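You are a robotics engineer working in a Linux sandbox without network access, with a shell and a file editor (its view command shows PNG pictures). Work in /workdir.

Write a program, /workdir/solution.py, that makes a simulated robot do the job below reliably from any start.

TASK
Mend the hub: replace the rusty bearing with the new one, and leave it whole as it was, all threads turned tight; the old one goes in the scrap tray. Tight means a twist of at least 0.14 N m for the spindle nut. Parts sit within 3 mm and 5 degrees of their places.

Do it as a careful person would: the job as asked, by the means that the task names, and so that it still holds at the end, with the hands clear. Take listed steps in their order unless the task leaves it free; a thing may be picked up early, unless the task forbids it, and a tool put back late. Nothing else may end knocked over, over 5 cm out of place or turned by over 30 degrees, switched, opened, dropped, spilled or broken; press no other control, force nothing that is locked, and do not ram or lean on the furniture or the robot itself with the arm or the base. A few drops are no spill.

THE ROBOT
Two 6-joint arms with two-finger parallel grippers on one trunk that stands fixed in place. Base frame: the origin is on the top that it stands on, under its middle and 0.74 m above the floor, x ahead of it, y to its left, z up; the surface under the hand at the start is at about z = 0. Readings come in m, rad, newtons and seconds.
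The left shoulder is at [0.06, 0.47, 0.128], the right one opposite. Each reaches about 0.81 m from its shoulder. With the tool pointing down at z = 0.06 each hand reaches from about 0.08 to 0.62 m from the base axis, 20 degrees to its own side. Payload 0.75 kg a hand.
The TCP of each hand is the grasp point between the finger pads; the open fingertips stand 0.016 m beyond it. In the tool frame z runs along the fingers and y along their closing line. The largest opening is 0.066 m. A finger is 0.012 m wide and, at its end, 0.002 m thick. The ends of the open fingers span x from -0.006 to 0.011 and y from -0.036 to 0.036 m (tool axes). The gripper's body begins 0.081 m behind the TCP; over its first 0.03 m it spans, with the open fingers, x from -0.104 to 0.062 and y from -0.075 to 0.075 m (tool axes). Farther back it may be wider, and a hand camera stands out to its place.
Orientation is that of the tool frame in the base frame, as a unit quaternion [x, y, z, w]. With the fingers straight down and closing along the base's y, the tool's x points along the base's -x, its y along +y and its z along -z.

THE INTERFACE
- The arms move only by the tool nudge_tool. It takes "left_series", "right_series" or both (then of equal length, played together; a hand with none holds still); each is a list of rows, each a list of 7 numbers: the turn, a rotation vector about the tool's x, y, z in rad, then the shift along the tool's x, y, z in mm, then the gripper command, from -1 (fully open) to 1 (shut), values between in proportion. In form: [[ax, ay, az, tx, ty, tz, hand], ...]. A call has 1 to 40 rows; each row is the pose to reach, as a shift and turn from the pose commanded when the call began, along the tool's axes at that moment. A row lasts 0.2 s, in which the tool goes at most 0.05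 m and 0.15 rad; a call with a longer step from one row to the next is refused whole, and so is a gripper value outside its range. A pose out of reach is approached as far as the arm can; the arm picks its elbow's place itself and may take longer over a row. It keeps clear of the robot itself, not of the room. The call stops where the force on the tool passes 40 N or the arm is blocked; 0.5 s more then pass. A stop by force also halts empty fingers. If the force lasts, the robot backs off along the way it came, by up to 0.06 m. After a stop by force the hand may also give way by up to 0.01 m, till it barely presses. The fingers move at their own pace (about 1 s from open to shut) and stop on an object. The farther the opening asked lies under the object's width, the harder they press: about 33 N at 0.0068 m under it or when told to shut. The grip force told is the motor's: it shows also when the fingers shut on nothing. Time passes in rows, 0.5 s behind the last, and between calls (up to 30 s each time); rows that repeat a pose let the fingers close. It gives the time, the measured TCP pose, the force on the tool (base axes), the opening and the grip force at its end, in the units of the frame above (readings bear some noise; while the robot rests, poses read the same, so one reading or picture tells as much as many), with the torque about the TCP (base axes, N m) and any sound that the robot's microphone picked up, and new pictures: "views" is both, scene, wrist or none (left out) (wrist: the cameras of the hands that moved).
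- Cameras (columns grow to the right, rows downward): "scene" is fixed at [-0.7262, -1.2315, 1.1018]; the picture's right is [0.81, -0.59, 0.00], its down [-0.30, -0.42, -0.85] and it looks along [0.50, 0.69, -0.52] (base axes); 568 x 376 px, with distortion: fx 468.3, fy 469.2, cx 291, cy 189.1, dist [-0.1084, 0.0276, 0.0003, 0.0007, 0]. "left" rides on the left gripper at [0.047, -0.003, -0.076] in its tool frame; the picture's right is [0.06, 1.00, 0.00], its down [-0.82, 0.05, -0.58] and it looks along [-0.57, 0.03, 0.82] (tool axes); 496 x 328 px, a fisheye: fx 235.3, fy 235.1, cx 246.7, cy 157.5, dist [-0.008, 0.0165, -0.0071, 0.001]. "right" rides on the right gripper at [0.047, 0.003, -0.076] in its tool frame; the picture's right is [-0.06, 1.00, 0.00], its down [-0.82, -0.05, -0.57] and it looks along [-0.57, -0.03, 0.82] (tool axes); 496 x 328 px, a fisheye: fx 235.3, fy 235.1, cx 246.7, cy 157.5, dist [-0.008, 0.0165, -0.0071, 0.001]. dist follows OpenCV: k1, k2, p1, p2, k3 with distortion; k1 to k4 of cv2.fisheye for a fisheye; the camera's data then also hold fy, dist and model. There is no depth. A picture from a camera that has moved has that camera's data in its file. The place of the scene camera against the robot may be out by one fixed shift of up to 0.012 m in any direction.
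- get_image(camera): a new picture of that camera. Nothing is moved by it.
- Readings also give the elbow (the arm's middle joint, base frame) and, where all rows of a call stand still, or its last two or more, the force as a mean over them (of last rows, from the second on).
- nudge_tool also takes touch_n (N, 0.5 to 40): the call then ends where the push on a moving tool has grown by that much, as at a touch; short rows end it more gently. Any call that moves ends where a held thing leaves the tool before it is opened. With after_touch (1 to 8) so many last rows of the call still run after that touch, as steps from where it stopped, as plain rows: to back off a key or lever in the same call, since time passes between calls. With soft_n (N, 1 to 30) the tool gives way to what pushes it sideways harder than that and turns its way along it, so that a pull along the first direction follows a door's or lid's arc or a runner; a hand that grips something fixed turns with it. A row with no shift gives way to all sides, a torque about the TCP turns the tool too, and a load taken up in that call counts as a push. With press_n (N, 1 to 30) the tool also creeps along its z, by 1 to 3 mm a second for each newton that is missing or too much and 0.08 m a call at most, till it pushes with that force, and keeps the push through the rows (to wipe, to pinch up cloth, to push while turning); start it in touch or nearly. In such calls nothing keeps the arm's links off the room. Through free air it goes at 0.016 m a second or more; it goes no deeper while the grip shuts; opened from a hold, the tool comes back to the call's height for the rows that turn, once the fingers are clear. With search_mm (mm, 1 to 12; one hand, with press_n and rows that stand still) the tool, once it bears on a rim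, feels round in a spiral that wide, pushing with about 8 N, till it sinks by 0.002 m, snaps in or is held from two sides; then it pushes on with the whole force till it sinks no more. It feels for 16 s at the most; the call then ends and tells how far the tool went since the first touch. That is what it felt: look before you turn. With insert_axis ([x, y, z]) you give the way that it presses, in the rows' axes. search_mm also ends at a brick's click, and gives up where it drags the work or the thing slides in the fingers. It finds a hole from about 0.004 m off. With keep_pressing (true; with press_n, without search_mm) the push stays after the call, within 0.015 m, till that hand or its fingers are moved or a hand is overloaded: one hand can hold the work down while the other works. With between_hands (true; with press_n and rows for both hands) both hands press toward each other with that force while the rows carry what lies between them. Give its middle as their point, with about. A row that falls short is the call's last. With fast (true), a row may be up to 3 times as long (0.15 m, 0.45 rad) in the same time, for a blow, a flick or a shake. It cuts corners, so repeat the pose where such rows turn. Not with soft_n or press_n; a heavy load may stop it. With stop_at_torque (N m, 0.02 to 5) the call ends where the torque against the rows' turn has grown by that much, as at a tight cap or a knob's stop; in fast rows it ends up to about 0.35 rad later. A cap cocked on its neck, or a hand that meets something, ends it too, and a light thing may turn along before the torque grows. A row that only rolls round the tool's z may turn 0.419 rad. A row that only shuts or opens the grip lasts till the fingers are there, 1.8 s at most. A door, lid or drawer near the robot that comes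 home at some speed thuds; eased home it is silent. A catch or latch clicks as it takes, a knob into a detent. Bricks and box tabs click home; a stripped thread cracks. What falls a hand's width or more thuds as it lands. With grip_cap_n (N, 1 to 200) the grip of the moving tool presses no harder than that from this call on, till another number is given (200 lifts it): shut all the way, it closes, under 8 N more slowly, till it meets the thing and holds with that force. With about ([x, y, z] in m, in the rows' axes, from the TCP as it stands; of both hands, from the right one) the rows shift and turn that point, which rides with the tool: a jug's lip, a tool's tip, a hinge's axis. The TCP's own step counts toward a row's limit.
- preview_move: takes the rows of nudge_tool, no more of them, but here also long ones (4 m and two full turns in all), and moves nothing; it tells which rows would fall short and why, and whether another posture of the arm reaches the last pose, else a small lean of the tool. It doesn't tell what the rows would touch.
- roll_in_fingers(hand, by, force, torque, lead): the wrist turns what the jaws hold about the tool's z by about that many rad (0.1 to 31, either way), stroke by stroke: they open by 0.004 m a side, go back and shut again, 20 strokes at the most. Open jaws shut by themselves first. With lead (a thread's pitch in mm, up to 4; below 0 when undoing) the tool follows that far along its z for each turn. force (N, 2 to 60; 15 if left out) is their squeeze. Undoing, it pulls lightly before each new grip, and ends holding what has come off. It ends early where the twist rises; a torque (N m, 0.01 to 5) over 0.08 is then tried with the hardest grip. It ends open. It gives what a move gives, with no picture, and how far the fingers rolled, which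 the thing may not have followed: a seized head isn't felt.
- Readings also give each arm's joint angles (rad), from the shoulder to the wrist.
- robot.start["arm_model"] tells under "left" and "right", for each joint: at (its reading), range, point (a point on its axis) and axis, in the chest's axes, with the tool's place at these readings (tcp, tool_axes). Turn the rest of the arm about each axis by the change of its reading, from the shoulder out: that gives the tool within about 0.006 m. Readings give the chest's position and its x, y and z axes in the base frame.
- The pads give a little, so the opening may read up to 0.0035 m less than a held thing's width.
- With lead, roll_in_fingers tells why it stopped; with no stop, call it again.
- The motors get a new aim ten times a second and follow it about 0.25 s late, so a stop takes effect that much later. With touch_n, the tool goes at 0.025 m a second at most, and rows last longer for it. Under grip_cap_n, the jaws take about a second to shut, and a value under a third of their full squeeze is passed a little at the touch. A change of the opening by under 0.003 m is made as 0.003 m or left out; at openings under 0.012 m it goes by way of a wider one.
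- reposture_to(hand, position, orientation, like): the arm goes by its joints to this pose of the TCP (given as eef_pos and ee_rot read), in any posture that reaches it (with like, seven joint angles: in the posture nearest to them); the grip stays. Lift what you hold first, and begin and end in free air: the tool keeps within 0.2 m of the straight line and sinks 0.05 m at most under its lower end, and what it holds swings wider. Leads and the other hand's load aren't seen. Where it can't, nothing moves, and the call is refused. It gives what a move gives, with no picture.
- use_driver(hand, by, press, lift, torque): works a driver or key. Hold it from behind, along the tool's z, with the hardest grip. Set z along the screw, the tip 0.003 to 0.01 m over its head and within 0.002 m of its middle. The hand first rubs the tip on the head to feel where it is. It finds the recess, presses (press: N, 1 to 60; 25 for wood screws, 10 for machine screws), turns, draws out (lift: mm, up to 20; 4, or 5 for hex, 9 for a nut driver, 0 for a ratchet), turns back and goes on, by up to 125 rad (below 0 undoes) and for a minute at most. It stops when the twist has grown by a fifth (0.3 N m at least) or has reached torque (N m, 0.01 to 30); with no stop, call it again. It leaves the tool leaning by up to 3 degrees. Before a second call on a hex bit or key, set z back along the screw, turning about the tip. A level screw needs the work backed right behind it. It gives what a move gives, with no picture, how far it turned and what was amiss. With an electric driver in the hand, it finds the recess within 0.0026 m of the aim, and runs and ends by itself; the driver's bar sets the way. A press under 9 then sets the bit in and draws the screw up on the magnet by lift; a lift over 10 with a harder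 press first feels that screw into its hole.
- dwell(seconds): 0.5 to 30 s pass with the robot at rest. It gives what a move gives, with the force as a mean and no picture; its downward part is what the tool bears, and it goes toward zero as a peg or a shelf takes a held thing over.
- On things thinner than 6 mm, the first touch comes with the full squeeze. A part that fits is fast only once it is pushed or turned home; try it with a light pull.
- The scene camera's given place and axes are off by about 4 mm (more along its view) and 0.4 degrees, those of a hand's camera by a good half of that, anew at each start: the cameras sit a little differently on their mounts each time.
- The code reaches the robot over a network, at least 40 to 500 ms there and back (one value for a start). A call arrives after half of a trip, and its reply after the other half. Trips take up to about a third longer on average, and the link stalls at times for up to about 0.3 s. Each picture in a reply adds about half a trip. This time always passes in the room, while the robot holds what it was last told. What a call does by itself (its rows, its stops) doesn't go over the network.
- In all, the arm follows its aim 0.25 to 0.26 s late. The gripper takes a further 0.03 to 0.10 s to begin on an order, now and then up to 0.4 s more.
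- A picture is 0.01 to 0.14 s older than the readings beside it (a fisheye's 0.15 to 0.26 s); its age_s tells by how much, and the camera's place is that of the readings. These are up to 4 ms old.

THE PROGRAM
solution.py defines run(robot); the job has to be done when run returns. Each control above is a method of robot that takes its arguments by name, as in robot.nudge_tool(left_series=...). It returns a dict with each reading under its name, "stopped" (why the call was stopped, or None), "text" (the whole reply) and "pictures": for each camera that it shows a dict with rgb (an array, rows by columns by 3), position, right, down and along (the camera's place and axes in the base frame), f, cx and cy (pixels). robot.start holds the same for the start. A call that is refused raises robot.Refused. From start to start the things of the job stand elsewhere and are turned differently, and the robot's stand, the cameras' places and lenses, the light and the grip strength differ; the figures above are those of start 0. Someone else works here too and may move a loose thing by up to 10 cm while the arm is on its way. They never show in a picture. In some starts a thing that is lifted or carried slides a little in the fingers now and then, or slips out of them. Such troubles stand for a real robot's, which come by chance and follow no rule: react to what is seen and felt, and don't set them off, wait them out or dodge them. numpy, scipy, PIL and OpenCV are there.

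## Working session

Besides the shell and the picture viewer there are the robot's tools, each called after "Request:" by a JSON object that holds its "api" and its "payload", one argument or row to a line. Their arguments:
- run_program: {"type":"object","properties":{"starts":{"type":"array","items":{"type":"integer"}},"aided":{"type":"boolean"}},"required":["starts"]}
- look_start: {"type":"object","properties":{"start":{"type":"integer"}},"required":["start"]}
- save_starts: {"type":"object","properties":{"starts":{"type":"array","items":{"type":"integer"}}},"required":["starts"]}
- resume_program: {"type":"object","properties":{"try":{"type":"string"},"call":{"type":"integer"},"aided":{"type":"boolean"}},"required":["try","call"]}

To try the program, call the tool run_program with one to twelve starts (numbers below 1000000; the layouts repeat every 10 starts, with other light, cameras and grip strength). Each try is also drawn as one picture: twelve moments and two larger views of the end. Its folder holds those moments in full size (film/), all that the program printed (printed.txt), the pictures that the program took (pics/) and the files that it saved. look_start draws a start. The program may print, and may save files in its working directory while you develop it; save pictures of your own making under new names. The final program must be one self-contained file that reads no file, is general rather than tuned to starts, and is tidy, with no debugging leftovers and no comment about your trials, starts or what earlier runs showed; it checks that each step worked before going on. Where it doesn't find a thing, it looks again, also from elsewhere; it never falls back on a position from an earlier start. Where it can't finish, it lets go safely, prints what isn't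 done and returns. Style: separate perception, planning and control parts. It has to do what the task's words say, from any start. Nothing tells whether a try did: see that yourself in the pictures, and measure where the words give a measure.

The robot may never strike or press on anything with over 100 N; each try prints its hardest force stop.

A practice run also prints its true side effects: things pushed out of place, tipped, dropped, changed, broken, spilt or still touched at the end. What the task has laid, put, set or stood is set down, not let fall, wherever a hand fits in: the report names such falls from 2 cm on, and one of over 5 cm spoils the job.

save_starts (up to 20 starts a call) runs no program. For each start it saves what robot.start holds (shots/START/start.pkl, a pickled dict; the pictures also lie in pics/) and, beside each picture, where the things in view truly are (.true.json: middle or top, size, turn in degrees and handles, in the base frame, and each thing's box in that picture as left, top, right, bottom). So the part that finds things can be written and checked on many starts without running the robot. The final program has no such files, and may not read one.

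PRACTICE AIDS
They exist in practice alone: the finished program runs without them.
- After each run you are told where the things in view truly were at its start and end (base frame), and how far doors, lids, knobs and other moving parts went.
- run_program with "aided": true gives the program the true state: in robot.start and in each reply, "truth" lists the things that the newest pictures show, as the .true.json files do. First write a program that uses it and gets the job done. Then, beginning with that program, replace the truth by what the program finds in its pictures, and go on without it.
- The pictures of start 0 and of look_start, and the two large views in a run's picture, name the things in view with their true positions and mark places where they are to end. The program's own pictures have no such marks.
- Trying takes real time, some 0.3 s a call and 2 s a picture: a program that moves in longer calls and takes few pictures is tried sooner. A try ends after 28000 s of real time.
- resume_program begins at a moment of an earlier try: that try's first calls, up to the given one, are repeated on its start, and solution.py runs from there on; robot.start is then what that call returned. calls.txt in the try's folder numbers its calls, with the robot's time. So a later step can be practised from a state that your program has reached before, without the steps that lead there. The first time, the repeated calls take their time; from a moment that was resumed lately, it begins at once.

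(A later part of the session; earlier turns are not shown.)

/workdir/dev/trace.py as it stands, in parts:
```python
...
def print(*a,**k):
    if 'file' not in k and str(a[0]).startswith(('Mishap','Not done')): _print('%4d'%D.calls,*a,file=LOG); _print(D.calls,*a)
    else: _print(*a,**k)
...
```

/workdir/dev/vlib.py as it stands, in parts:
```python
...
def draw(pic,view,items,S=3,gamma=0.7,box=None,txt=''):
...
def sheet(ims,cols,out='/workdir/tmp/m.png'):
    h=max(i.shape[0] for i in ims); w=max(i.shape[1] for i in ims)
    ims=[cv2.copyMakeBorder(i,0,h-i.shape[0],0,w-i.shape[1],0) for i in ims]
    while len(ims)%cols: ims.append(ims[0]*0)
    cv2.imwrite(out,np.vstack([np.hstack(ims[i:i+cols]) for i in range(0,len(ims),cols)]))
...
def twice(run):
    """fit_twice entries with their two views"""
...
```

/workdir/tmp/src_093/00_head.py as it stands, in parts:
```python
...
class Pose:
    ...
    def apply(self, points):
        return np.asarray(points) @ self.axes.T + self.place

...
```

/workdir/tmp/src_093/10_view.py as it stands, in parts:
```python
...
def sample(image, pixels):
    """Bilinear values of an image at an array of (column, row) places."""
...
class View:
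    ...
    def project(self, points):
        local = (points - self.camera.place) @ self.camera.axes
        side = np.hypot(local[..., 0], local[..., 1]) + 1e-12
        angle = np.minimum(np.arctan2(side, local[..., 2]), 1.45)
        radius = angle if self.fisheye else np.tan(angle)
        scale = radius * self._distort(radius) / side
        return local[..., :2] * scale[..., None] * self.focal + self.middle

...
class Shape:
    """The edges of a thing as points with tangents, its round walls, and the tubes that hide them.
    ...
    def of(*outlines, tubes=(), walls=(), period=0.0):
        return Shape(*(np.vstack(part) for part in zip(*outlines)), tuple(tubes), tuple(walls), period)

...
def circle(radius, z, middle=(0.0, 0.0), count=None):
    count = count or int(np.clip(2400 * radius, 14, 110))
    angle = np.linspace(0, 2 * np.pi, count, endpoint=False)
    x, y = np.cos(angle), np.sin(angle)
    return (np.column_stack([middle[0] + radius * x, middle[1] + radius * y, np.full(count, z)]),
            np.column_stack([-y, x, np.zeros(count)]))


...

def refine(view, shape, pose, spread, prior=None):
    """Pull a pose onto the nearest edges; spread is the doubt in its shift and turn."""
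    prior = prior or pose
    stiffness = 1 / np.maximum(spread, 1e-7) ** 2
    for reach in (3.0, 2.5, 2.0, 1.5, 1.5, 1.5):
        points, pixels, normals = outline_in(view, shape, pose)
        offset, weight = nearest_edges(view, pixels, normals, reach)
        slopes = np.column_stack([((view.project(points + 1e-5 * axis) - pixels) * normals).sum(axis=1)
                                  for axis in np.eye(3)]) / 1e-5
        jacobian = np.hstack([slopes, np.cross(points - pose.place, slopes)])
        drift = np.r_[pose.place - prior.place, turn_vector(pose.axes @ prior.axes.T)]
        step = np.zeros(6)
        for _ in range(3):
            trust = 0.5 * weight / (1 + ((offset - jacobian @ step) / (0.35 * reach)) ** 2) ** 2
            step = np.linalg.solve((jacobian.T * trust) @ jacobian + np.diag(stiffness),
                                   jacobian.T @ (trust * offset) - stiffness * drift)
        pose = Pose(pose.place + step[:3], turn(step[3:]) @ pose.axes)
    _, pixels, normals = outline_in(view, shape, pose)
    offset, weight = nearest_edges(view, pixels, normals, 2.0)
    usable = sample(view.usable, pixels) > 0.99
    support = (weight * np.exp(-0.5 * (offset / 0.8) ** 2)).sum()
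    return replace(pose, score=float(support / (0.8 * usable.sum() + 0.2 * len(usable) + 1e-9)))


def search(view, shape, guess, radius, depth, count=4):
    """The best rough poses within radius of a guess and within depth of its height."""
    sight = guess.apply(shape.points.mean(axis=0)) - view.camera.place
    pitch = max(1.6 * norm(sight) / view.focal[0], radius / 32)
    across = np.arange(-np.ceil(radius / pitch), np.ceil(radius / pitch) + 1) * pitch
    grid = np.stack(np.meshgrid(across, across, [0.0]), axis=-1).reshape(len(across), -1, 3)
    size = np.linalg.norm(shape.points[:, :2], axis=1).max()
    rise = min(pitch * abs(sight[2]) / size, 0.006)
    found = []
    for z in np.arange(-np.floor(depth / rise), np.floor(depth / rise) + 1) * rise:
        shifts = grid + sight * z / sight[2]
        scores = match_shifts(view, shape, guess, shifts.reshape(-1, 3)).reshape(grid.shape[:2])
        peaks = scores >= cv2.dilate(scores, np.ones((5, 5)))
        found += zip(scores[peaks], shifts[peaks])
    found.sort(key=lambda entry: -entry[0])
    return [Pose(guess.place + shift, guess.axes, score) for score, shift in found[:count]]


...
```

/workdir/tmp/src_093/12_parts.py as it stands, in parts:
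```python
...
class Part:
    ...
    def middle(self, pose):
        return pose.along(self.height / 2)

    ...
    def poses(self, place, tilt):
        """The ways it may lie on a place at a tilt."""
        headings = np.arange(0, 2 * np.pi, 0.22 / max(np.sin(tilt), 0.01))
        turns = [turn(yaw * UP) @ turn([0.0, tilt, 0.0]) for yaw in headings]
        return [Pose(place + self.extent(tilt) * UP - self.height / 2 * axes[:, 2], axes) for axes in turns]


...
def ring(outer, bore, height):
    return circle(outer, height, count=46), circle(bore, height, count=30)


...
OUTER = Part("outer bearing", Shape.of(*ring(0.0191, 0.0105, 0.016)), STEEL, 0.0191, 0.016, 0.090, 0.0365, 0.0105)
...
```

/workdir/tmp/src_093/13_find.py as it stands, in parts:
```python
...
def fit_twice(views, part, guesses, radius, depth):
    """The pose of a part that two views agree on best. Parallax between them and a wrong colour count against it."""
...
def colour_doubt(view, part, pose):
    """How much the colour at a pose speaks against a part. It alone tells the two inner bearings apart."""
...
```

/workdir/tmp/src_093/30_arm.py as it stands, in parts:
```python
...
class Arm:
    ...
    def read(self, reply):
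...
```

```bash
cd /workdir && grep -n "rusty" runs/094_start107/trace.txt | tail -4; echo; awk '/=== step 16/,0' runs/094_start110/trace.txt | grep -v '^ *\. ' | head -120 | cut -c1-220
```

```text
296: 300    > reach_seat rusty bearing
308: 315      W rusty bearing [0.14, 0.05, 0.143] tilt 0 yaw -89.0 was [0.14, 0.05, 0.053] -88.0
312: 320    W rusty bearing [0.178, 0.322, 0.178] tilt 0 yaw -61.0 was [0.14, 0.05, 0.143] -89.0
327: 339    W rusty bearing [0.178, 0.324, 0.012] tilt 0 yaw -91.0 was [0.178, 0.322, 0.178] -61.0

=== step 16 after call 535 fit the outer bearing
 535  > mount outer bearing
 535   > confirm left outer bearing
 535    > see_seat left outer bearing
 539     . settle n1  l [140.4  48.3 159.6] off[-0.3 -1.4 -0.4] F[ 1. -4. -4.] Tz-0.02 w0.0660
 540     ~ fit pic 540 P([141.5  52.9   0.6] tilt 0.5 yaw 0 s0.40) 
 540     ~ fit pic 540 P([141.2  50.6  89.8] tilt 0.1 yaw 0 s0.23) 
 540    < see_seat P([141.2  50.6  89.8] tilt 0.1 yaw 0 s0.23)
 540    > locate outer bearing
 540     > examine outer bearing (P([140.2  52.1  90. ] tilt 0.0 yaw 0 s0.00) P([140.2  52.1 100. ] til 0.01 0.005
 544      . settle n1  l [132.9  31.6 208.9] off[-0.1  0.3  0.5] F[  4. -17.   5.] Tz-0.02 w0.0660
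 545      ~ fit pic 545 P([140.6  52.6   0.3] tilt 0.1 yaw 3 s0.51) 
 549      . settle n1  l [148.5  73.2 209.7] off[1.1 0.3 1.3] F[ 2. -8. -1.] Tz-0.02 w0.0660
 550      ~ fit pic 550 P([140.8  51.7   0. ] tilt 0.2 yaw 3 s0.51) 
 550      ~ fit_twice pic 550 P([140.6  52.6 109.4] tilt 0.3 yaw -0 s0.53) uter bearing d[-0.4  1.6 -2.6] t0 y-90.0
 550     < examine P([140.6  52.6 109.4] tilt 0.3 yaw -0 s0.53)
 550 Mishap: the outer bearing is not in its place.
 550  > recover outer bearing
 553   > locate outer bearing
 553    > examine outer bearing (P([140.2  52.1  90. ] tilt 0.0 yaw 0 s0.00) P([140.2  52.1 100. ] til 0.01 0.005
 557     . settle n1  l [133.   30.5 208.1] off[ 0.  -0.8 -0.3] F[ 1. -1. -6.] Tz-0.02 w0.0660
 558     ~ fit pic 558 P([141.1  52.6   0.6] tilt 0.2 yaw 3 s0.50) 
 562     . settle n1  l [147.8  73.1 208.3] off[ 0.4  0.2 -0.1] F[  4. -14.   5.] Tz-0.07 w0.0660
 563     ~ fit pic 563 P([140.7  51.8  -0.1] tilt 0.2 yaw 3 s0.51) 
 563     ~ fit_twice pic 563 P([140.7  52.7 109.5] tilt 0.4 yaw -0 s0.53) uter bearing d[-0.3  1.7 -2.5] t0 y-90.0
 563    < examine P([140.7  52.7 109.5] tilt 0.4 yaw -0 s0.53)
 563  > mount outer bearing
 563   > fetch outer bearing
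 563    > take outer bearing
 563     > reach_for outer bearing
 563      > grasps left outer bearing P([140.7  52.7 109.5] tilt 0.0 yaw -0 s0.53) 0.0562 ()
 563      < grasps ((-1.38 0) (-1.903 0) (-0.856 0) (-0.594 0))
 563      > reaches P([141.2  50.2 136. ] tilt 0.0 yaw 101 s0.00)
 564       !! None every row is in reach
 564      < reaches True
 568      . settle n1  l [140.2  49.7 185.8] off[-1.  -0.5 -0.7] F[-3. 13. -5.] Tz0.06 w0.0660
 569      ~ fit pic 569 P([141.2  53.    0.4] tilt 0.4 yaw 3 s0.49) 
 569      ~ fit pic 569 P([141.1  52.5 110. ] tilt 0.0 yaw 0 s0.61) uter bearing d[ 0.1  1.5 -2. ] t0 y-90.0
 570      . settle n1  l [141.8  49.3 153. ] off[ 0.3 -0.7  1. ] F[-0. -2.  6.] Tz-0.02 w0.0560
 571      ~ fit pic 571 P([141.6  52.8   0.4] tilt 0.6 yaw 2 s0.43) 
 571      ~ fit pic 571 P([141.1  52.5 111.6] tilt 0.1 yaw 0 s0.55) uter bearing d[ 0.1  1.5 -0.4] t0 y-90.0
 572      . settle n1  l [141.7  50.4 138.4] off[0.1 0.4 0.3] F[ 0. -2.  5.] Tz0.00 w0.0560
 572     < reach_for P([141.1  52.5 111.6] tilt 0.1 yaw 0 s0.55)
 573     . jaws n1  l [141.7  50.4 137.6] off[ 0.1  0.4 -0.5] F[ 0. -1.  6.] Tz-0.03 w0.0360
 573     > draw_up
 574        .. l [142.   51.  139.2] off[ 0.3  0.6 -2.4] F[-0. -0. -8.] Tz0.08 w0.0360
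 575        .. l [142.2  50.3 143.8] off[ 0.5 -0.1 -1.8] F[ 0. -0. -8.] Tz0.04 w0.0360
 576        .. l [142.   50.4 147.3] off[ 0.3  0.  -2.3] F[-0. -1. -7.] Tz0.01 w0.0360
 577        .. l [142.   50.4 151.2] off[ 0.3  0.  -2.4] F[-1. -2. -8.] Tz0.01 w0.0360
 578      > gauge
 579       W small outer bearing [0.14, 0.05, 0.139] tilt 7 yaw -92.0 was [0.141, 0.051, 0.12] -90.0
 579       ~ fit_held pic 579 P([140.9  52.6 133.6] tilt 0.3 yaw -0 s0.48) uter bearing d[0.9 2.6 2.6] t7 y-92.0
 579    > park
 579     > set_down [200.0, 290.0, 0.0]
 581      !! stopped in row 5 (left hand): the held thing left the tool; the commanded pose is now the measured one
 581 Mishap: the left arm was stopped on its way: stopped in row 5 (left hand): the held thing left the tool; the commanded pose is now the measured one.
 581  > recover outer bearing
 586   > locate outer bearing
 586    > examine outer bearing (P([140.2  52.1  90. ] tilt 0.0 yaw 0 s0.00) P([140.2  52.1 100. ] til 0.01 0.005
 590     . settle n1  l [132.1  31.  208.8] off[-0.9 -0.3  0.4] F[-3. 15. -7.] Tz0.04 w0.0660
 591     W small outer bearing [0.325, 0.216, 0.017] tilt 72 yaw -163.0 was [0.14, 0.05, 0.139] -92.0
 591     W spindle washer [0.253, 0.23, 0.002] tilt 0 yaw -140.0 was [0.26, 0.231, 0.002] -137.0
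 591     ~ fit pic 591 P([140.7  52.5   0.3] tilt 0.2 yaw 2 s0.55) 
 595     . settle n1  l [147.5  73.7 209.1] off[0.1 0.8 0.7] F[-3. 12. -6.] Tz0.08 w0.0660
 596     ~ fit pic 596 P([140.6  52.1  -0.1] tilt 0.1 yaw 2 s0.53) 
 596     ~ fit_twice pic 596 P([145.9  57.4 113. ] tilt 45.8 yaw -147 s0.27) 
 596    < examine P([145.9  57.4 113. ] tilt 45.8 yaw -147 s0.27)
 596    > see_seat left outer bearing
 600     . settle n1  l [140.  50. 159.] off[-0.7  0.3 -1. ] F[  2. -16.   2.] Tz0.00 w0.0660
 601     ~ fit pic 601 P([141.2  52.9   0.6] tilt 0.4 yaw 3 s0.48) 
 601     ~ fit pic 601 P([142.4  53.   90.1] tilt 0.1 yaw 0 s0.23) 
 601    < see_seat P([142.4  53.   90.1] tilt 0.1 yaw 0 s0.23)
 601    > see_studs
 602     . settle n1  l [141.4  50.3 181.2] off[0.7 0.6 0.2] F[ 1. -1. -8.] Tz0.01 w0.0660
 603     ~ fit_hub pic 603 P([141.   52.7  41.1] tilt 0.4 yaw -41 s0.60) new bearing d[ 1.   2.7 -3.9] t0 y157.0 | aring spacer d[  1.    2.7 -19.9] t0 y-76.0 | our-stud hub d[0.  1.7 1.1] t0 y-87.0
 603    > survey
 613    < survey (   )
 613    ~ find_upright pic 613 P([0. 0. 0.] tilt 0.0 yaw 0 s0.00) 
 613    > find_changes (   ) outer bearing arr
 613    < find_changes ([335.0, 210.0, 0.0])
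 613    > examine outer bearing (P([335. 210.   0.] tilt 0.0 yaw 0 s0.00)) 0.02 0.012
 617     . settle n1  l [327.  232.1  56.4] off[1.  0.3 1.8] F[-0. -1.  6.] Tz0.18 w0.0660
 622     . settle n1  l [329.  187.4  58.2] off[ 1.7 -0.4  3.6] F[ 0. -2.  5.] Tz0.22 w0.0660
 623     ~ fit_twice pic 623 P([327.3 227.   -1.3] tilt 0.0 yaw -0 s-0.06) uter bearing d[  2.3  11.  -10.3] t72 y-163.0
 623    < examine P([327.3 227.   -1.3] tilt 0.0 yaw -0 s-0.06)
 623    > examine outer bearing (P([186.1  55.   72. ] tilt 0.0 yaw 0 s0.00)) 0.02 0.012
 627     . settle n1  l [179.4  74.7 130.7] off[-0.3 -1.3  1.7] F[ 0. -3.  5.] Tz0.02 w0.0660
 628     ~ fit pic 628 P([141.6  51.1  -0. ] tilt 0.6 yaw 1 s0.55) 
 632     . settle n1  l [192.7  33.7 129.7] off[ 0.2 -0.2  0.7] F[ 1. -2.  5.] Tz0.00 w0.0660
 633     ~ fit pic 633 P([140.5  50.8   0.1] tilt 0.3 yaw 2 s0.51) 
 633     ~ fit_twice pic 633 P([189.8  39.7  71.9] tilt 0.0 yaw -0 s-0.01) 
 633    < examine P([189.8  39.7  71.9] tilt 0.0 yaw -0 s-0.01)
 633    > examine outer bearing (P([137.3  98.1  72. ] tilt 0.0 yaw 0 s0.00)) 0.02 0.012
 637     . settle n1  l [114.5  93.4 130.4] off[-1.3 -0.1  1.4] F[ 0. -1.  5.] Tz-0.06 w0.0660
 638     ~ fit pic 638 P([142.5  52.2  -0.3] tilt 0.2 yaw 1 s0.52) 
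 642     . settle n1  l [159.8 102.2 130.6] off[ 0.9 -0.3  1.6] F[-0. -2.  6.] Tz0.00 w0.0660
 643     ~ fit pic 643 P([142.5  50.2  -0.7] tilt 0.4 yaw 1 s0.54) 
 643     ~ fit_twice pic 643 P([117.5  95.7  71.3] tilt 0.0 yaw -0 s0.05) 
 643    < examine P([117.5  95.7  71.3] tilt 0.0 yaw -0 s0.05)
 643    > examine outer bearing (P([94.3 49.3 72. ] tilt 0.0 yaw 0 s0.00)) 0.02 0.012
 647     . settle n1  l [104.1  28.4 127.1] off[-0.3  0.3  0.5] F[ 1. -2.  4.] Tz-0.20 w0.0660
 648     ~ fit pic 648 P([140.1  51.6   3.1] tilt 0.3 yaw 0 s0.41) 
 652     . settle n1  l [101.4  72.4 128. ] off[0.6 0.5 1.4] F[ 1. -2.  6.] Tz-0.22 w0.0660
 653     ~ fit pic 653 P([141.5  51.2   3. ] tilt 0.2 yaw 1 s0.41) 
 653     ~ fit_twice pic 653 P([97.  35.2 72.2] tilt 0.0 yaw 0 s-0.15) 
 653    < examine P([97.  35.2 72.2] tilt 0.0 yaw 0 s-0.15)
 653    > examine outer bearing (P([143.1   6.2  72. ] tilt 0.0 yaw 0 s0.00)) 0.02 0.012
 657     . settle n1  l [122.5  -3.6 129.5] off[-0.6 -0.4  0.5] F[-0. -2.  5.] Tz-0.01 w0.0660
 658     ~ fit pic 658 P([140.9  53.4   0.7] tilt 0.3 yaw 2 s0.38) 
 662     . settle n1  l [164.7  15.7 131.9] off[1.7 0.2 2.9] F[ 0. -2.  6.] Tz-0.04 w0.0660
 663     ~ fit pic 663 P([140.7  51.8   0.8] tilt 0.2 yaw 1 s0.50) 
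 663     ~ fit_twice pic 663 P([124.4 -13.8  72. ] tilt 0.1 yaw -0 s-0.16) 
 663    < examine P([124.4 -13.8  72. ] tilt 0.1 yaw -0 s-0.16)
 663 Mishap: the outer bearing is not to be seen.
 663  > recover outer bearing
 668   > locate outer bearing
 668    > examine outer bearing (P([140.2  52.1  90. ] tilt 0.0 yaw 0 s0.00) P([140.2  52.1 100. ] til 0.01 0.005
 672     . settle n1  l [133.1  30.3 207.9] off[ 0.1 -1.  -0.5] F[  4. -18.   6.] Tz-0.04 w0.0660
 673     ~ fit pic 673 P([140.9  52.8   0.7] tilt 0.2 yaw -1 s0.55) 
 677     . settle n1  l [148.1  73.1 208.4] off[0.7 0.2 0. ] F[  3. -15.   4.] Tz0.00 w0.0660
```

View /workdir/runs/094_start110/film.png

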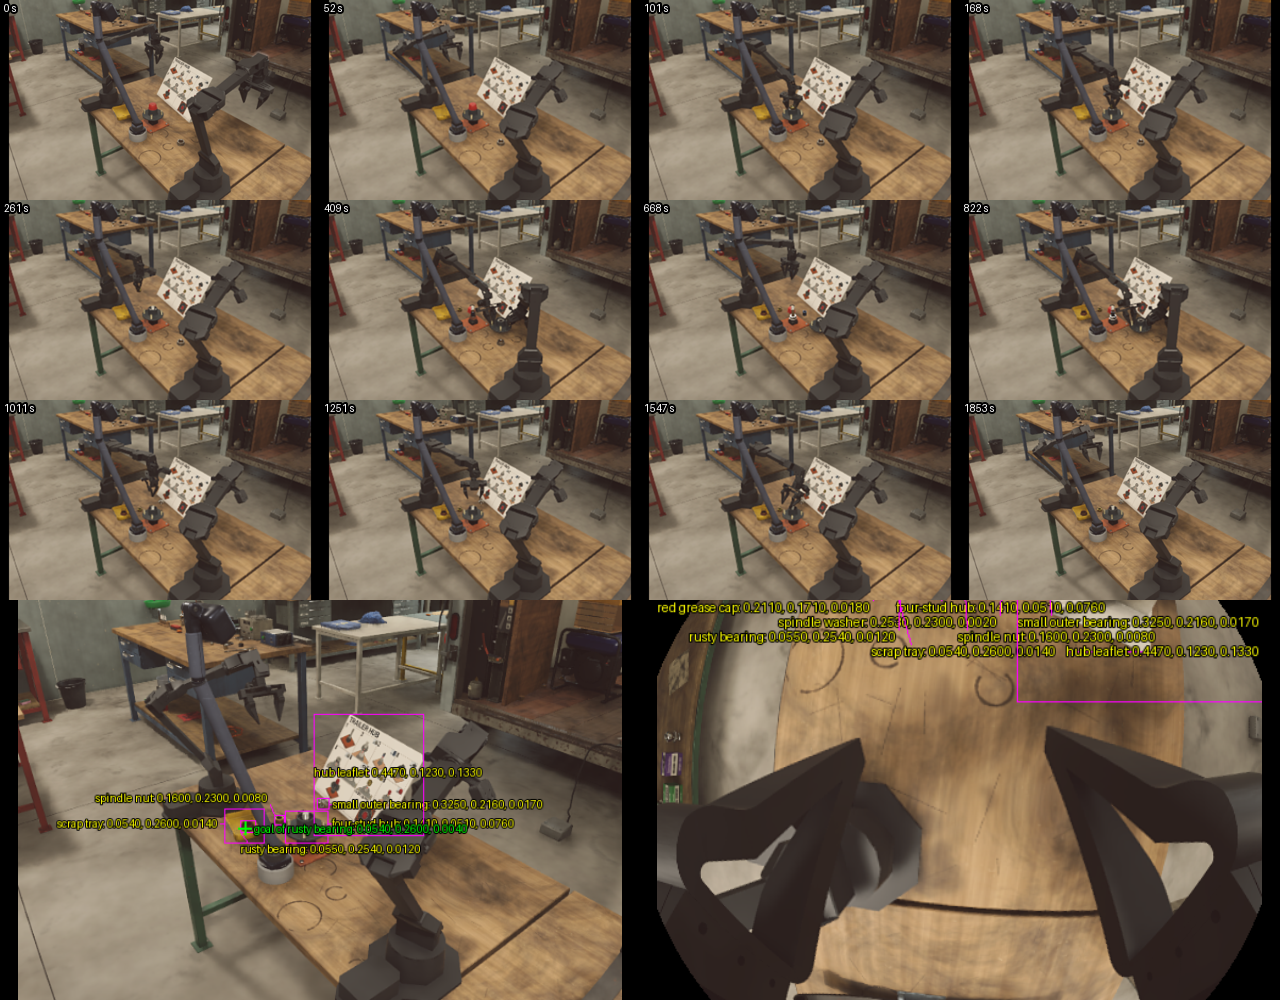

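```bash
cd /workdir && cat dev/vlib.py && ls runs/094_start110/pics | grep -E '^(61[0-9]|62[0-3])' ; grep -n "W small outer" runs/*/trace.txt | grep -v "tilt [0-9] " | awk '{print $1,$7,$8,$9,$10,$11}' | grep -E "0\.0[0-3][0-9]*\]" | head -30
```

```text
import sys,json,glob,pickle,os
for f in sorted(glob.glob('/workdir/src/[012]*.py')): exec(open(f).read())
np.set_printoptions(precision=4, suppress=True, linewidth=200)
def loadpic(f):
    d=json.load(open(f[:-4]+'.json')); d['rgb']=cv2.imread(f)[:,:,::-1].copy(); return d
def draw(pic,view,items,S=3,gamma=0.7,box=None,txt=''):
    im=(255*(pic['rgb'][:,:,::-1]/255.)**gamma).astype(np.uint8).copy()
    im[view.usable<0.5]=im[view.usable<0.5]*0.7+np.array([50,0,0])
    im=cv2.resize(im,None,fx=S,fy=S,interpolation=cv2.INTER_CUBIC); allp=[]
    for shape,pose in items:
        _,px,n=outline_in(view,shape,pose); off,w=nearest_edges(view,px,n,2.); allp.append(px)
        for u,o,ww in zip(px,off,w):
            if np.abs(u).max()<3000: cv2.circle(im,tuple(int(round((v+.5)*S-.5)) for v in u),1,(0,255,0) if ww>0.3 and abs(o)<0.9 else (0,0,255),-1 if S>2 else 0)
    if box is not None:
        c=(np.vstack(allp).min(0)+np.vstack(allp).max(0))/2; h,w_=pic['rgb'].shape[:2]
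        x=int(np.clip(c[0]-box/2,0,w_-box)); y=int(np.clip(c[1]-box/2,0,h-box)); im=im[int(y*S):int(y*S)+int(box*S),int(x*S):int(x*S)+int(box*S)].copy()
    cv2.putText(im,txt,(3,14),0,0.45,(0,255,255),1)
    return im
def sheet(ims,cols,out='/workdir/tmp/m.png'):
    h=max(i.shape[0] for i in ims); w=max(i.shape[1] for i in ims)
    ims=[cv2.copyMakeBorder(i,0,h-i.shape[0],0,w-i.shape[1],0) for i in ims]
    while len(ims)%cols: ims.append(ims[0]*0)
    cv2.imwrite(out,np.vstack([np.hstack(ims[i:i+cols]) for i in range(0,len(ims),cols)]))
def shapefit(make,theta,obs,spread,iters=6,fixed=(),sig=0.003):
    """obs: list of [view,pose]; fits shared shape parameters and the poses."""
    from scipy.optimize import least_squares
    names=[k for k in theta if k not in fixed]; th0=dict(theta); priors=[p for v,p in obs]
    for it in range(iters):
        sh=make(**theta); data=[]
        for v,p in obs:
            seen=sh.visible((v.camera.place-p.place)@p.axes); _,px,n=outline_in(v,sh,p); off,w=nearest_edges(v,px,n,3. if it<2 else 2. if it<4 else 1.5)
            data.append((seen,px+off[:,None]*n,n,np.sqrt(w)))
        def res(x):
            s=make(**{**theta,**{k:theta[k]+x[i]*1e-3 for i,k in enumerate(names)}}); out=[[(theta[k]+x[i]*1e-3-th0[k])/sig for i,k in enumerate(names)]]
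            for j,((v,p),(seen,tg,n,w)) in enumerate(zip(obs,data)):
                d=x[len(names)+6*j:][:6]*[1e-3,1e-3,1e-3,1e-2,1e-2,1e-2]; q=Pose(p.place+d[:3],turn(d[3:])@p.axes)
                out+=[w*((v.project(q.apply(s.points[seen]))-tg)*n).sum(1), np.r_[q.place-priors[j].place,turn_vector(q.axes@priors[j].axes.T)]/spread*0.5]
            return np.concatenate(out)
        x=least_squares(res,np.zeros(len(names)+6*len(obs)),loss='soft_l1',f_scale=0.5,max_nfev=8,diff_step=None).x
        theta={**theta,**{k:theta[k]+x[i]*1e-3 for i,k in enumerate(names)}}
        for j,o in enumerate(obs):
            d=x[len(names)+6*j:][:6]*[1e-3,1e-3,1e-3,1e-2,1e-2,1e-2]; o[1]=Pose(o[1].place+d[:3],turn(d[3:])@o[1].axes)
    print({k:round(v,4) for k,v in theta.items()})
    return theta
_M={}
def toolpose(r,side): return Pose(np.array(r[side+'_eef_pos']),Rotation.from_quat(r[side+'_ee_rot']).as_matrix())
def mount0(side,start=0):
    if (side,start) not in _M:
        S=pickle.load(open(f'/workdir/shots/{start}/start.pkl','rb')); t=toolpose(S,side); c=View(S['pictures'][side]).camera
        nom=Pose(t.axes.T@(c.place-t.place),t.axes.T@c.axes); _M[side,start]=(nom,calibrate_mount(S['pictures'][side],nom,0.066))
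    return _M[side,start]
def oldlog(run):
    """views of the first dev harness (start 0)"""
    out=[]
    for tag,r in pickle.load(open(f'/workdir/runs/{run}/log.pkl','rb')):
        for side,pic in r['pictures'].items():
            if side=='scene' : continue
            nom,m=mount0(side); c=View(pic).camera; Rt=c.axes@nom.axes.T; t=Pose(c.place-Rt@nom.place,Rt)
            v=View(pic,Pose(t.apply(m.place),t.axes@m.axes)); w=r.get(side+'_gripper_width',0.066)
            for o in finger_outlines(w): v.hide(t.apply(o))
            v.tool=t; v.pic=pic; v.side=side; v.truth={x['name']:x for x in r.get('truth') or [] if 'centre' in x}; out.append(v)
            if len(r['pictures'])>1: break
    return out
def survey_views(run):
    out=[]
    for o in pickle.load(open(f'/workdir/runs/{run}/views.pkl','rb')):
        t=Pose(**o['pose']); v=View(o['pic'],t.carry(Pose(**o['mount'])))
        for ol in finger_outlines(o['w']): v.hide(t.apply(ol))
        v.tool=t; v.pic=o['pic']; v.side=o['side']; v.tag=o['tag']; v.truth={x['name']:x for x in o['truth'] or [] if 'centre' in x}; out.append(v)
    return out
_C={}
def cast_of(f):
    side='left' if 'left' in os.path.basename(f) else 'right'; g=os.path.dirname(f)+f'/000_{side}.png'
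    if g not in _C: _C[g]=colour_cast(loadpic(g),mount0(side)[1],0.066)
    return _C[g]
def logged(run):
    """fits.pkl entries with their views (picture files are numbered call + pictures so far)"""
    files=sorted((f for f in glob.glob(run+'/pics/*.png') if not os.path.basename(f).startswith('000')),key=lambda f:int(os.path.basename(f).split('_')[0]))
    nums=[int(os.path.basename(f).split('_')[0]) for f in files]
    calls=[int(l.split()[0]) for l in open(run+'/calls.txt') if 'get_image' in l][-len(files):]
    at=dict(zip(calls,files))
    for e in pickle.load(open(run+'/fits.pkl','rb')):
        if e['pic'] not in at: continue
        pic=loadpic(at[e['pic']]); v=View(pic,Pose(**e['camera']),cast_of(at[e['pic']])); v.usable=np.unpackbits(e['usable'])[:v.usable.size].reshape(v.usable.shape).astype(np.float32); v.pic=pic
        yield e,v

def twice(run):
    """fit_twice entries with their two views"""
    files=sorted((f for f in glob.glob(run+'/pics/*.png') if not os.path.basename(f).startswith('000')),key=lambda f:int(os.path.basename(f).split('_')[0]))
    at=dict(enumerate(f for f in files if 'scene' not in f)); parts={p.name:p for p in (CAP,NUT,WASHER,OUTER,HUB,SPACER,RUSTY,FRESH)}
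    for e in pickle.load(open(run+'/fits.pkl','rb')):
        if e['name']!='fit_twice' or 'usables' not in e or max(e['pics']) not in at: continue
        vs=[]
        for c,cam,u in zip(e['pics'],e['cameras'],e['usables']):
            pic=loadpic(at[c]); v=View(pic,Pose(**cam),cast_of(at[c])); v.usable=np.unpackbits(u)[:v.usable.size].reshape(v.usable.shape).astype(np.float32); v.pic=pic; vs.append(v)
        yield e,vs,parts[e['part']],[Pose(**g) for g in e['guesses']]
613_left.json
613_left.png
618_left.json
618_left.png
runs/054_start4/trace.txt:277: [0.064, -0.016, 0.013] tilt 22
runs/054_start5/trace.txt:289: [0.254, -0.135, 0.016] tilt 72
runs/071_start6/trace.txt:517: [0.334, -0.041, 0.008] tilt 180
runs/071_start8/trace.txt:514: [0.022, -0.056, 0.018] tilt 78
runs/071_start8/trace.txt:516: [0.022, -0.055, 0.016] tilt 72
runs/094_start110/trace.txt:643: [0.325, 0.216, 0.017] tilt 72
```

```bash
cd /workdir && grep -n -E "W (new|rusty) bearing" runs/*/trace.txt | grep -v "tilt [0-9] " | awk '{print $1,$6,$7,$8,$9,$10}' | grep -E "0\.0[0-3][0-9]*\]" | head -30; cat > tmp/v1.py <<'E'
import sys; sys.path.insert(0,'/workdir/dev')
from vlib import *
ims=[]
for e,vs,part,g in twice('/workdir/runs/094_start110'):
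    if abs(g[0].place[0]-0.33)<0.03:
        for v in vs:
            px=v.project(np.array([0.327,0.218,0.017])); x,y=int(px[0]),int(px[1])
            im=(255*(v.pic['rgb'][:,:,::-1]/255.)**0.6).astype(np.uint8)
            ims.append(cv2.resize(im[max(y-50,0):y+50,max(x-50,0):x+50],None,fx=4,fy=4,interpolation=cv2.INTER_CUBIC))
sheet(ims[:6],3)
E
python3 tmp/v1.py
```

```text
(no output)
```

View /workdir/tmp/m.png

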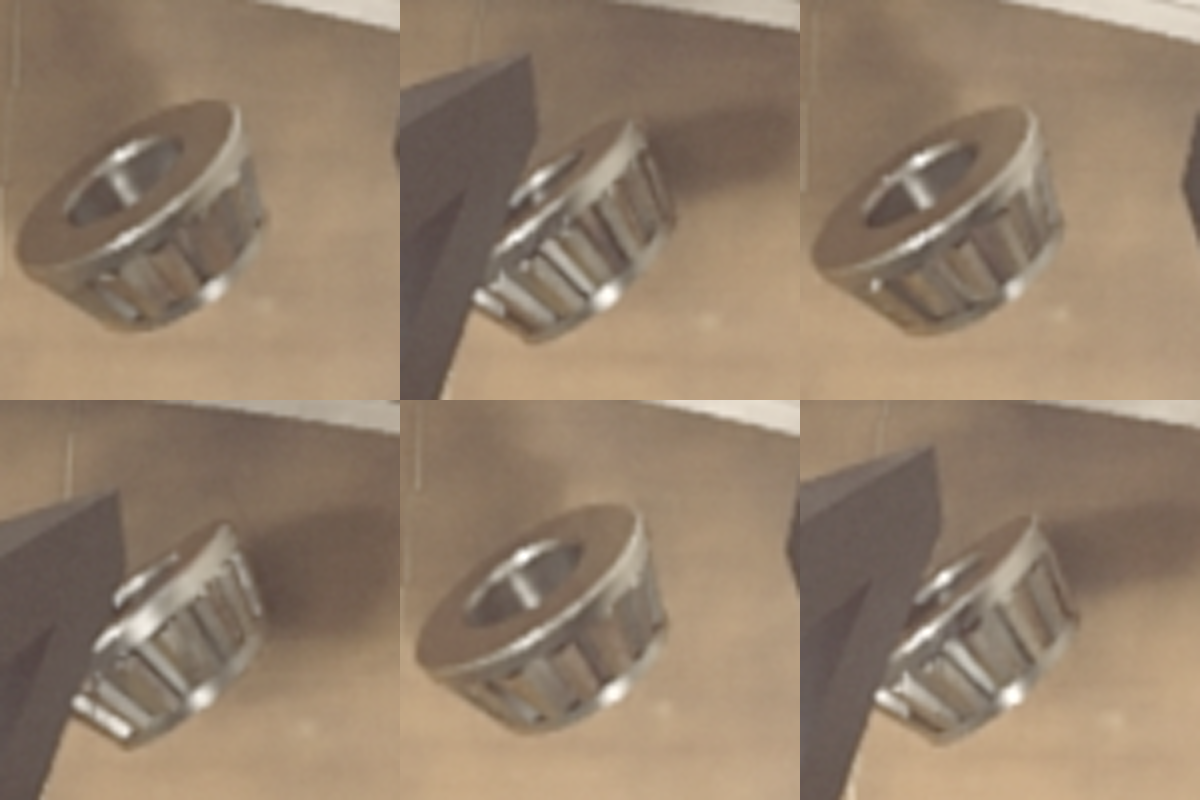

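```bash
cd /workdir && cat > tmp/v2.py <<'E'
import sys; sys.path.insert(0,'/workdir/dev')
from vlib import *
def make(r0=0.0145,r1=0.0191,lip=0.0135,bore=0.0105):
    return Shape.of(*ring(r1,bore,0.016),circle(r0,0.0,count=36),circle(bore,0.0,count=30),walls=[((r0,0.0),(r1,lip))],
        tubes=[(bore,r0-0.0003,0.0,0.016),(bore,0.0165,0.007,0.016),(bore,r1-0.0003,lip,0.016)])
ims=[]
T=[(e,vs) for e,vs,part,g in twice('/workdir/runs/094_start110') if abs(g[0].place[0]-0.33)<0.03]
for r0 in (0.0135,0.0145,0.0155):
  P=replace(OUTER,shape=make(r0),rests=(0.0,1.26,np.pi),colour=None)
  for e,vs in T[:2]:
    g=[p for t in P.rests for p in P.poses(np.array([0.335,0.21,0]),t)]
    for t in P.rests:
        p=fit_twice(vs,P,P.poses(np.array([0.335,0.21,0]),t),0.02,0.012)
        px=vs[0].project(p.apply(circle(0.8*P.radius,P.height/2)[0]))
        print(r0,round(t,2),P.middle(p),np.degrees(p.tilt).round(),round(p.score,2),np.median(sample(vs[0].tint,px),axis=0),colour_doubt(vs[0],OUTER,p))
        if t==1.26: ims.append(draw(vs[0].pic,vs[0],[(P.shape,p)],S=4,box=90))
sheet(ims,3)
E
python3 tmp/v2.py
```

```text
0.0135 0.0 [0.3272 0.2271 0.0061] 0.0 -0.01 [ 0.0195 -0.0405] 0.0505955986605171
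0.0135 1.26 [0.3237 0.2249 0.0158] 73.0 0.42 [-0.0127 -0.1002] 0.0
0.0135 3.14 [0.3221 0.2256 0.0099] 180.0 0.1 [ 0.0104 -0.0414] 0.047235023951077044
0.0135 0.0 [0.3165 0.2241 0.006 ] 0.0 0.06 [ 0.0035 -0.0172] 0.07538434352975117
0.0135 1.26 [0.3444 0.1918 0.0195] 75.0 0.62 [-0.0016 -0.0215] 0.07076177215576172
0.0135 3.14 [0.3218 0.2262 0.0096] 180.0 0.25 [ 0.0101 -0.0353] 0.0544199915133491
0.0145 0.0 [0.3272 0.2271 0.0061] 0.0 -0.01 [ 0.0195 -0.0405] 0.0505955986605171
0.0145 1.26 [0.3463 0.1999 0.0194] 77.0 0.54 [-0.0022 -0.0334] 0.05901026125615394
0.0145 3.14 [0.3237 0.2258 0.0095] 180.0 0.2 [ 0.0051 -0.0416] 0.04635165873491531
0.0145 0.0 [0.3165 0.2241 0.006 ] 0.0 0.06 [ 0.0035 -0.0172] 0.07538434352975117
0.0145 1.26 [0.3451 0.1985 0.0194] 75.0 0.62 [-0.0034 -0.0311] 0.06115305771562855
0.0145 3.14 [0.3238 0.2228 0.005 ] 180.0 0.02 [-0.0009 -0.0438] 0.04341730391979218
0.0155 0.0 [0.3272 0.2271 0.0061] 0.0 -0.01 [ 0.0195 -0.0405] 0.0505955986605171
0.0155 1.26 [0.3462 0.1988 0.0193] 77.0 0.5 [-0.0028 -0.0343] 0.06776187689247713
0.0155 3.14 [0.3187 0.2217 0.0063] 180.0 -0.03 [-0.0058 -0.0369] 0.05173380589485169
0.0155 0.0 [0.3165 0.2241 0.006 ] 0.0 0.06 [ 0.0035 -0.0172] 0.07538434352975117
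0.0155 1.26 [0.3452 0.1994 0.0195] 75.0 0.61 [-0.0009 -0.0326] 0.05755235060901132
0.0155 3.14 [0.3161 0.2258 0.0077] 180.0 0.22 [ 0.0057 -0.0172] 0.075614129464938
```

View /workdir/tmp/m.png

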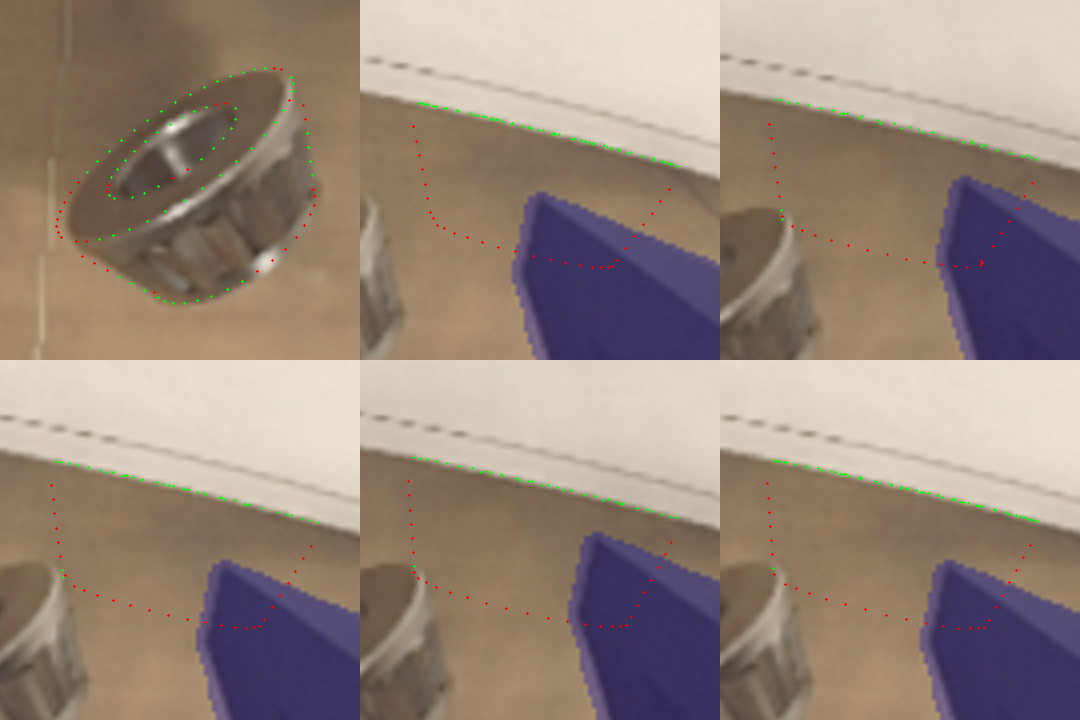

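```bash
cd /workdir && cat tmp/ev.py | head -40; grep -n "fits" -B3 -A22 dev/trace.py | sed -n 1,110p | cut -c1-220
```

```text
"""ev.py TAG [part words] : rerun fit_twice on logged views"""
import os; os.environ['OMP_NUM_THREADS']='1'; os.environ['OPENBLAS_NUM_THREADS']='1'
exec(open('/workdir/dev/vlib.py').read())
import re,time,multiprocessing as mp
cv2.setNumThreads(1)
tag=sys.argv[1]; names=sys.argv[2:]
if os.path.exists(f'/workdir/tmp/var_{tag}.py'): exec(open(f'/workdir/tmp/var_{tag}.py').read())
def offset(run):
    d=[[float(x) for x in m.split()[:2]] for m in re.findall(r'our-stud hub d\[([^\]]*)\]',open(run+'/trace.txt').read())]
    return np.r_[np.median(d,axis=0)/1000,0] if d else np.zeros(3)
def work(run):
    out=[]; off=offset(run); seen=[]
    for k,(e,vs,part,gs) in enumerate(twice(run)):
        if part is HUB or names and not any(n in part.name for n in names) or not e['truth']: continue
        t=np.array(e['truth']['centre'])+off; c=np.mean([part.middle(g) for g in gs],axis=0); spindle=len({round(g.place[2],3) for g in gs if g.tilt<.01})>1
        present=apart(t,c)<e['args'][0]+0.008 and (spindle or abs(t[2]-c[2])<0.02)
        key=(part.name,present,*np.round(c/0.01))
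        if seen.count(key)>=(3 if present else 1): continue
        seen.append(key)
        if spindle and 'regs' in globals(): gs=regs(part,gs)
        t0=time.process_time(); p=fit_twice(vs,part,gs,*e['args'])
        out.append(dict(run=run.split('/')[-1],k=k,part=part.name,spindle=spindle,present=present,tt=e['truth']['tilt'],pose=vars(p),err=norm(part.middle(p)-t),score=p.score,tilt=np.degrees(p.tilt),dt=time.process_time()-t0))
    return out
if __name__=='__main__':
    runs=[os.path.dirname(f) for f in sorted(glob.glob('/workdir/runs/*/fits.pkl')) if f.split('/')[3][:3] in ('067','071','080','083')]
    with mp.Pool(2) as P: res=sum(P.map(work,runs,1),[])
    pickle.dump(res,open(f'/workdir/tmp/ev_{tag}.pkl','wb'))
    sys.path.insert(0,'/workdir/tmp'); import evs; evs.show(res)
107-    except Trouble as t:
108-        both('=== TROUBLE',i,D.calls,t); job.stop()
109-    except Exception: both('=== CRASH',traceback.format_exc())
110:    finally: pickle.dump(D.log,open('fits.pkl','wb'))
111-def run(robot):
112-    D.spy=Spy(robot); first=0
113-    arm_sabotage(SAB.get('*') or SAB.get(sab_key(robot)),robot)
114-    if RESUME:
115-        first,D.calls,job=_U(io.BytesIO(zlib.decompress(base64.b64decode(RESUME)))).load()
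116-    else: job=Job(D.spy)
117-    if not hasattr(job,'first_yaw'): job.first_yaw=job.bench.places[HUB].yaw
118-    D.job=job; go(job,first)
```

```bash
cd /workdir && sed -n 1,100p dev/trace.py | cut -c1-260; cat tmp/evs.py; du -sh runs; df -h /workdir | tail -1
```

```text
# ===== development tracing (not part of the final program) =====
import pickle, io, base64, zlib, traceback, functools, json
np.set_printoptions(precision=4, suppress=True, linewidth=220)
class D:
    calls=0; looks=0; truth={}; job=None; last=None; log=[]; depth=0; pic=None; wrench=[]
def mm(v): return np.round(np.asarray(v)*1000,1)
LOG=open('trace.txt','w',buffering=1)
def say(*a): print('%4d'%D.calls,' '*D.depth,*a,file=LOG)
def both(*a): print(*a); print(*a,file=LOG)
D.known={}
def watch():
    for n,t in D.truth.items():
        o=D.known.get(n)
        if o is None or norm(np.subtract(t['centre'],o['centre']))>0.0015 or abs(t['tilt']-o['tilt'])>2 or ('hub' in n or 'tray' in n) and abs(wrap(t['yaw']-o['yaw'],360))>1.5:
            if o is not None: say('W',n,t['centre'],'tilt',t['tilt'],'yaw',t['yaw'],'was',o['centre'],o['yaw'])
            D.known[n]=t
class Spy:
    def __init__(s,robot): s.robot=robot; s.start=robot.start; s.Refused=robot.Refused
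    def __getattr__(s,name):
        f=getattr(s.robot,name)
        def call(**kw):
            r=f(**kw); D.calls+=1
            if r.get('truth') and r.get('pictures'): D.truth={t['name']:t for t in r['truth'] if 'centre' in t}; watch()
            if r.get('pictures'): D.pic=D.calls
            ex=[l for l in r['text'].split('\n') if not l.startswith(('left','right','chest','time')) and 'stops so' not in l and not l.startswith('stopped') and l.strip()]
            if name!='get_image' and (ex or r['stopped']): say('!!',r['stopped'],*[e[:260] for e in ex])
            return r
        return call
class _P(pickle.Pickler):
    def persistent_id(s,o):
        if isinstance(o,Spy): return 'robot'
        if isinstance(o,type) and globals().get(o.__name__) is o and o.__module__==Pose.__module__: return o.__name__
        if isinstance(o,Part): return [k for k,v in globals().items() if v is o][0]
class _U(pickle.Unpickler):
    def persistent_load(s,k): return D.spy if k=='robot' else globals()[k]
NAMES={'cap':'red grease cap','nut':'spindle nut','washer':'spindle washer','outer bearing':'small outer bearing','hub':'four-stud hub','spacer':'bearing spacer','rusty bearing':'rusty bearing','new bearing':'new bearing'}
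def brief(x):
    if isinstance(x,Pose): return 'P(%s tilt %.1f yaw %.0f s%.2f)'%(mm(x.place),np.degrees(min(x.tilt,np.pi-x.tilt)),np.degrees(x.yaw),x.score)
    if isinstance(x,Part): return x.name
    if isinstance(x,Arm): return x.side
    if isinstance(x,np.ndarray): return str(mm(x).tolist()) if x.size<8 else 'arr'
    if isinstance(x,(float,np.floating)): return '%.4g'%x
    if isinstance(x,(tuple,list)): return '('+' '.join(brief(v) for v in x[:4])+')'
    if isinstance(x,dict): return '{'+' '.join(brief(k)+':'+brief(v) for k,v in x.items())+'}'
    if isinstance(x,(View,Shape,Part)): return ''
    return str(x)
def state(a): return '%s %s off%s F%s Tz%.2f w%.4f'%(a.side[0],mm(a.pose.place),mm(a.pose.place-a.aim.place),a.force.round(0),a.torque[2],a.opening)
def near_truth(p):
    out=[]
    for n,t in D.truth.items():
        foot=np.array(t['centre'])-[0,0,t['size'][2]/2]
        if norm(foot-p.place)<0.022 and 'tray' not in n: out.append('%s d%s t%s y%s'%(n[-12:],mm(p.place-foot),t['tilt'],t['yaw']))
    return ' | '.join(out)
def traced(owner,name,kind):
    f=owner[name] if isinstance(owner,dict) else getattr(owner,name)
    @functools.wraps(f)
    def g(*a,**k):
        if kind=='job': say('>',name,*[brief(x)[:70] for x in a[1:]]); D.depth+=1
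        if kind=='fit': D.fitting=getattr(D,'fitting',0)+1
        c0=D.calls
        try: r=f(*a,**k)
        finally:
            if kind=='job': D.depth-=1
            if kind=='fit': D.fitting-=1
        if kind=='job' and r is not None: say('<',name,brief(r))
        if kind=='arm': say('.',name,'n%d'%(D.calls-c0),brief(r) if r is not None else '',state(a[0]))
        if kind=='both': say('.',name,'n%d'%(D.calls-c0),brief(r) if r is not None else '',*[state(x) for x in D.job.hands])
        if kind=='step' and (len(a[0])>1 or max(norm(x.aim.place-x.pose.place) for x in a[0])<0.06) and a[1]<0.0045: say('  ..',*[state(x) for x in a[0]])
        if kind=='fit' and not D.fitting:
            p=best_of(r) if isinstance(r,list) else r
            if isinstance(p,Pose):
                say('~',name,'pic',D.pic,brief(p),near_truth(p))
                if name=='fit_twice': D.log.append(dict(pic=None,name=name,pics=[v.call for v in a[0]],cameras=[vars(v.camera) for v in a[0]],usables=[np.packbits(v.usable>0) for v in a[0]],pose=vars(p),part=a[1].name,guesses=[vars(g) for g in a[2]],args=a[3:]
                if isinstance(a[0],View): D.log.append(dict(pic=D.pic,name=name,camera=vars(a[0].camera),pose=vars(p),args=[(vars(x) if isinstance(x,(Pose,Shape)) else x.name if isinstance(x,Part) else x) for x in a[1:] if not isinstance(x,np.ndarray)],usable=
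        return r
    if isinstance(owner,dict): owner[name]=g
    else: setattr(owner,name,g)
QUIET={'overviews','look_for','over_spindle','check_hold','load_height','holds','between_pads','steps','travel','carry','move','grip','places','foot','holding','way_to','lift','nearest','hand_for','attempt','examine_at','free_hands','let_down','clear','stop','
for _c in (Hand,HubCarrier,Scout,Job):
    for _n,_f in list(vars(_c).items()):
        if callable(_f) and not _n.startswith('_') and _n not in QUIET and not _n.endswith('_looks'): traced(_c,_n,'job')
traced(globals(),'find_changes','job'); traced(HubCarrier,'carry','both'); traced(HubCarrier,'lift','both'); traced(HubCarrier,'grip','job'); traced(Planner,'grasps','job'); traced(Arm,'reaches','job')
for _n in('unscrew','spin_hub','hook_on','tighten','screw_on','press_on','slide_on'): traced(globals(),_n,'job')
_print=print
def print(*a,**k):
    if 'file' not in k and str(a[0]).startswith(('Mishap','Not done')): _print('%4d'%D.calls,*a,file=LOG); _print(D.calls,*a)
    else: _print(*a,**k)
for _n in('settle','lower','jaws','roll','feel_down'): traced(Arm,_n,'arm')
for _n in('fit','fit_hub','fit_fixture','find_capped_hub','find_upright','find_tray','fit_twice','fit_held'): traced(globals(),_n,'fit')
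traced(globals(),'lead_together','step')
_look=Arm.look
def look(self):
    v=_look(self); v.call=D.looks; D.looks+=1; return v
Arm.look=look
def go(job,first):
    try:
        for i,(words,step,part) in enumerate(job.steps()):
            if i<first: continue
import pickle,sys,numpy as np
def show(res):
    for n in sorted({r['part'] for r in res}):
        for sp in (False,True):
            R=[r for r in res if r['part']==n and r['spindle']==sp]
            if not R: continue
            f=lambda L:' '.join('%d%s'%(round(100*r['score']),'L' if r['tilt']>60 else 't' if r['tilt']>8 else '') for r in sorted(L,key=lambda r:-r['score']))
            ok=lambda r:r['err']<.008 and abs(r['tilt']-r['tt'])<10
            print(n,'spindle' if sp else 'bench','| hit',f([r for r in R if r['present'] and ok(r)]),'| miss',f([r for r in R if r['present'] and not ok(r)]),'| none',f(sorted([r for r in R if not r['present']],key=lambda r:-r['score'])[:8]))
if __name__=='__main__':
    for t in sys.argv[1:]: print('==',t); show(pickle.load(open(f'/workdir/tmp/ev_{t}.pkl','rb')))
7.9G	runs
/dev/vda        252G  9.5G   72G  12% /
```

```bash
cd /workdir && sed -i "s/('067','071','080','083')/('067','071','080','083','090','091','094')/" tmp/ev.py && cat > tmp/var_bal.py <<'E'
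import inspect
_src=open('/workdir/src/10_view.py').read(); _src=_src[_src.index('def refine('):_src.index('def search(')]
_src=_src[:_src.index('    support = ')]+'''    support = weight * np.exp(-0.5 * (offset / 0.8) ** 2)
    wanted = 0.8 * usable + 0.2
    across = (normals @ np.array([np.cos(np.arange(12) * np.pi / 12), np.sin(np.arange(12) * np.pi / 12)])) ** 2
    weakest = (support @ across / (wanted @ across + 1e-9)).min()
    return replace(pose, score=float(min(support.sum() / (wanted.sum() + 1e-9), 2.0 * weakest)))
'''
exec(_src)
E
(time python3 tmp/ev.py base) 2>&1 | cut -c1-420
```

```text
Still running in the background as job /tmp/bash_jobs.1000/975c90cca007 (pid 21507).
```

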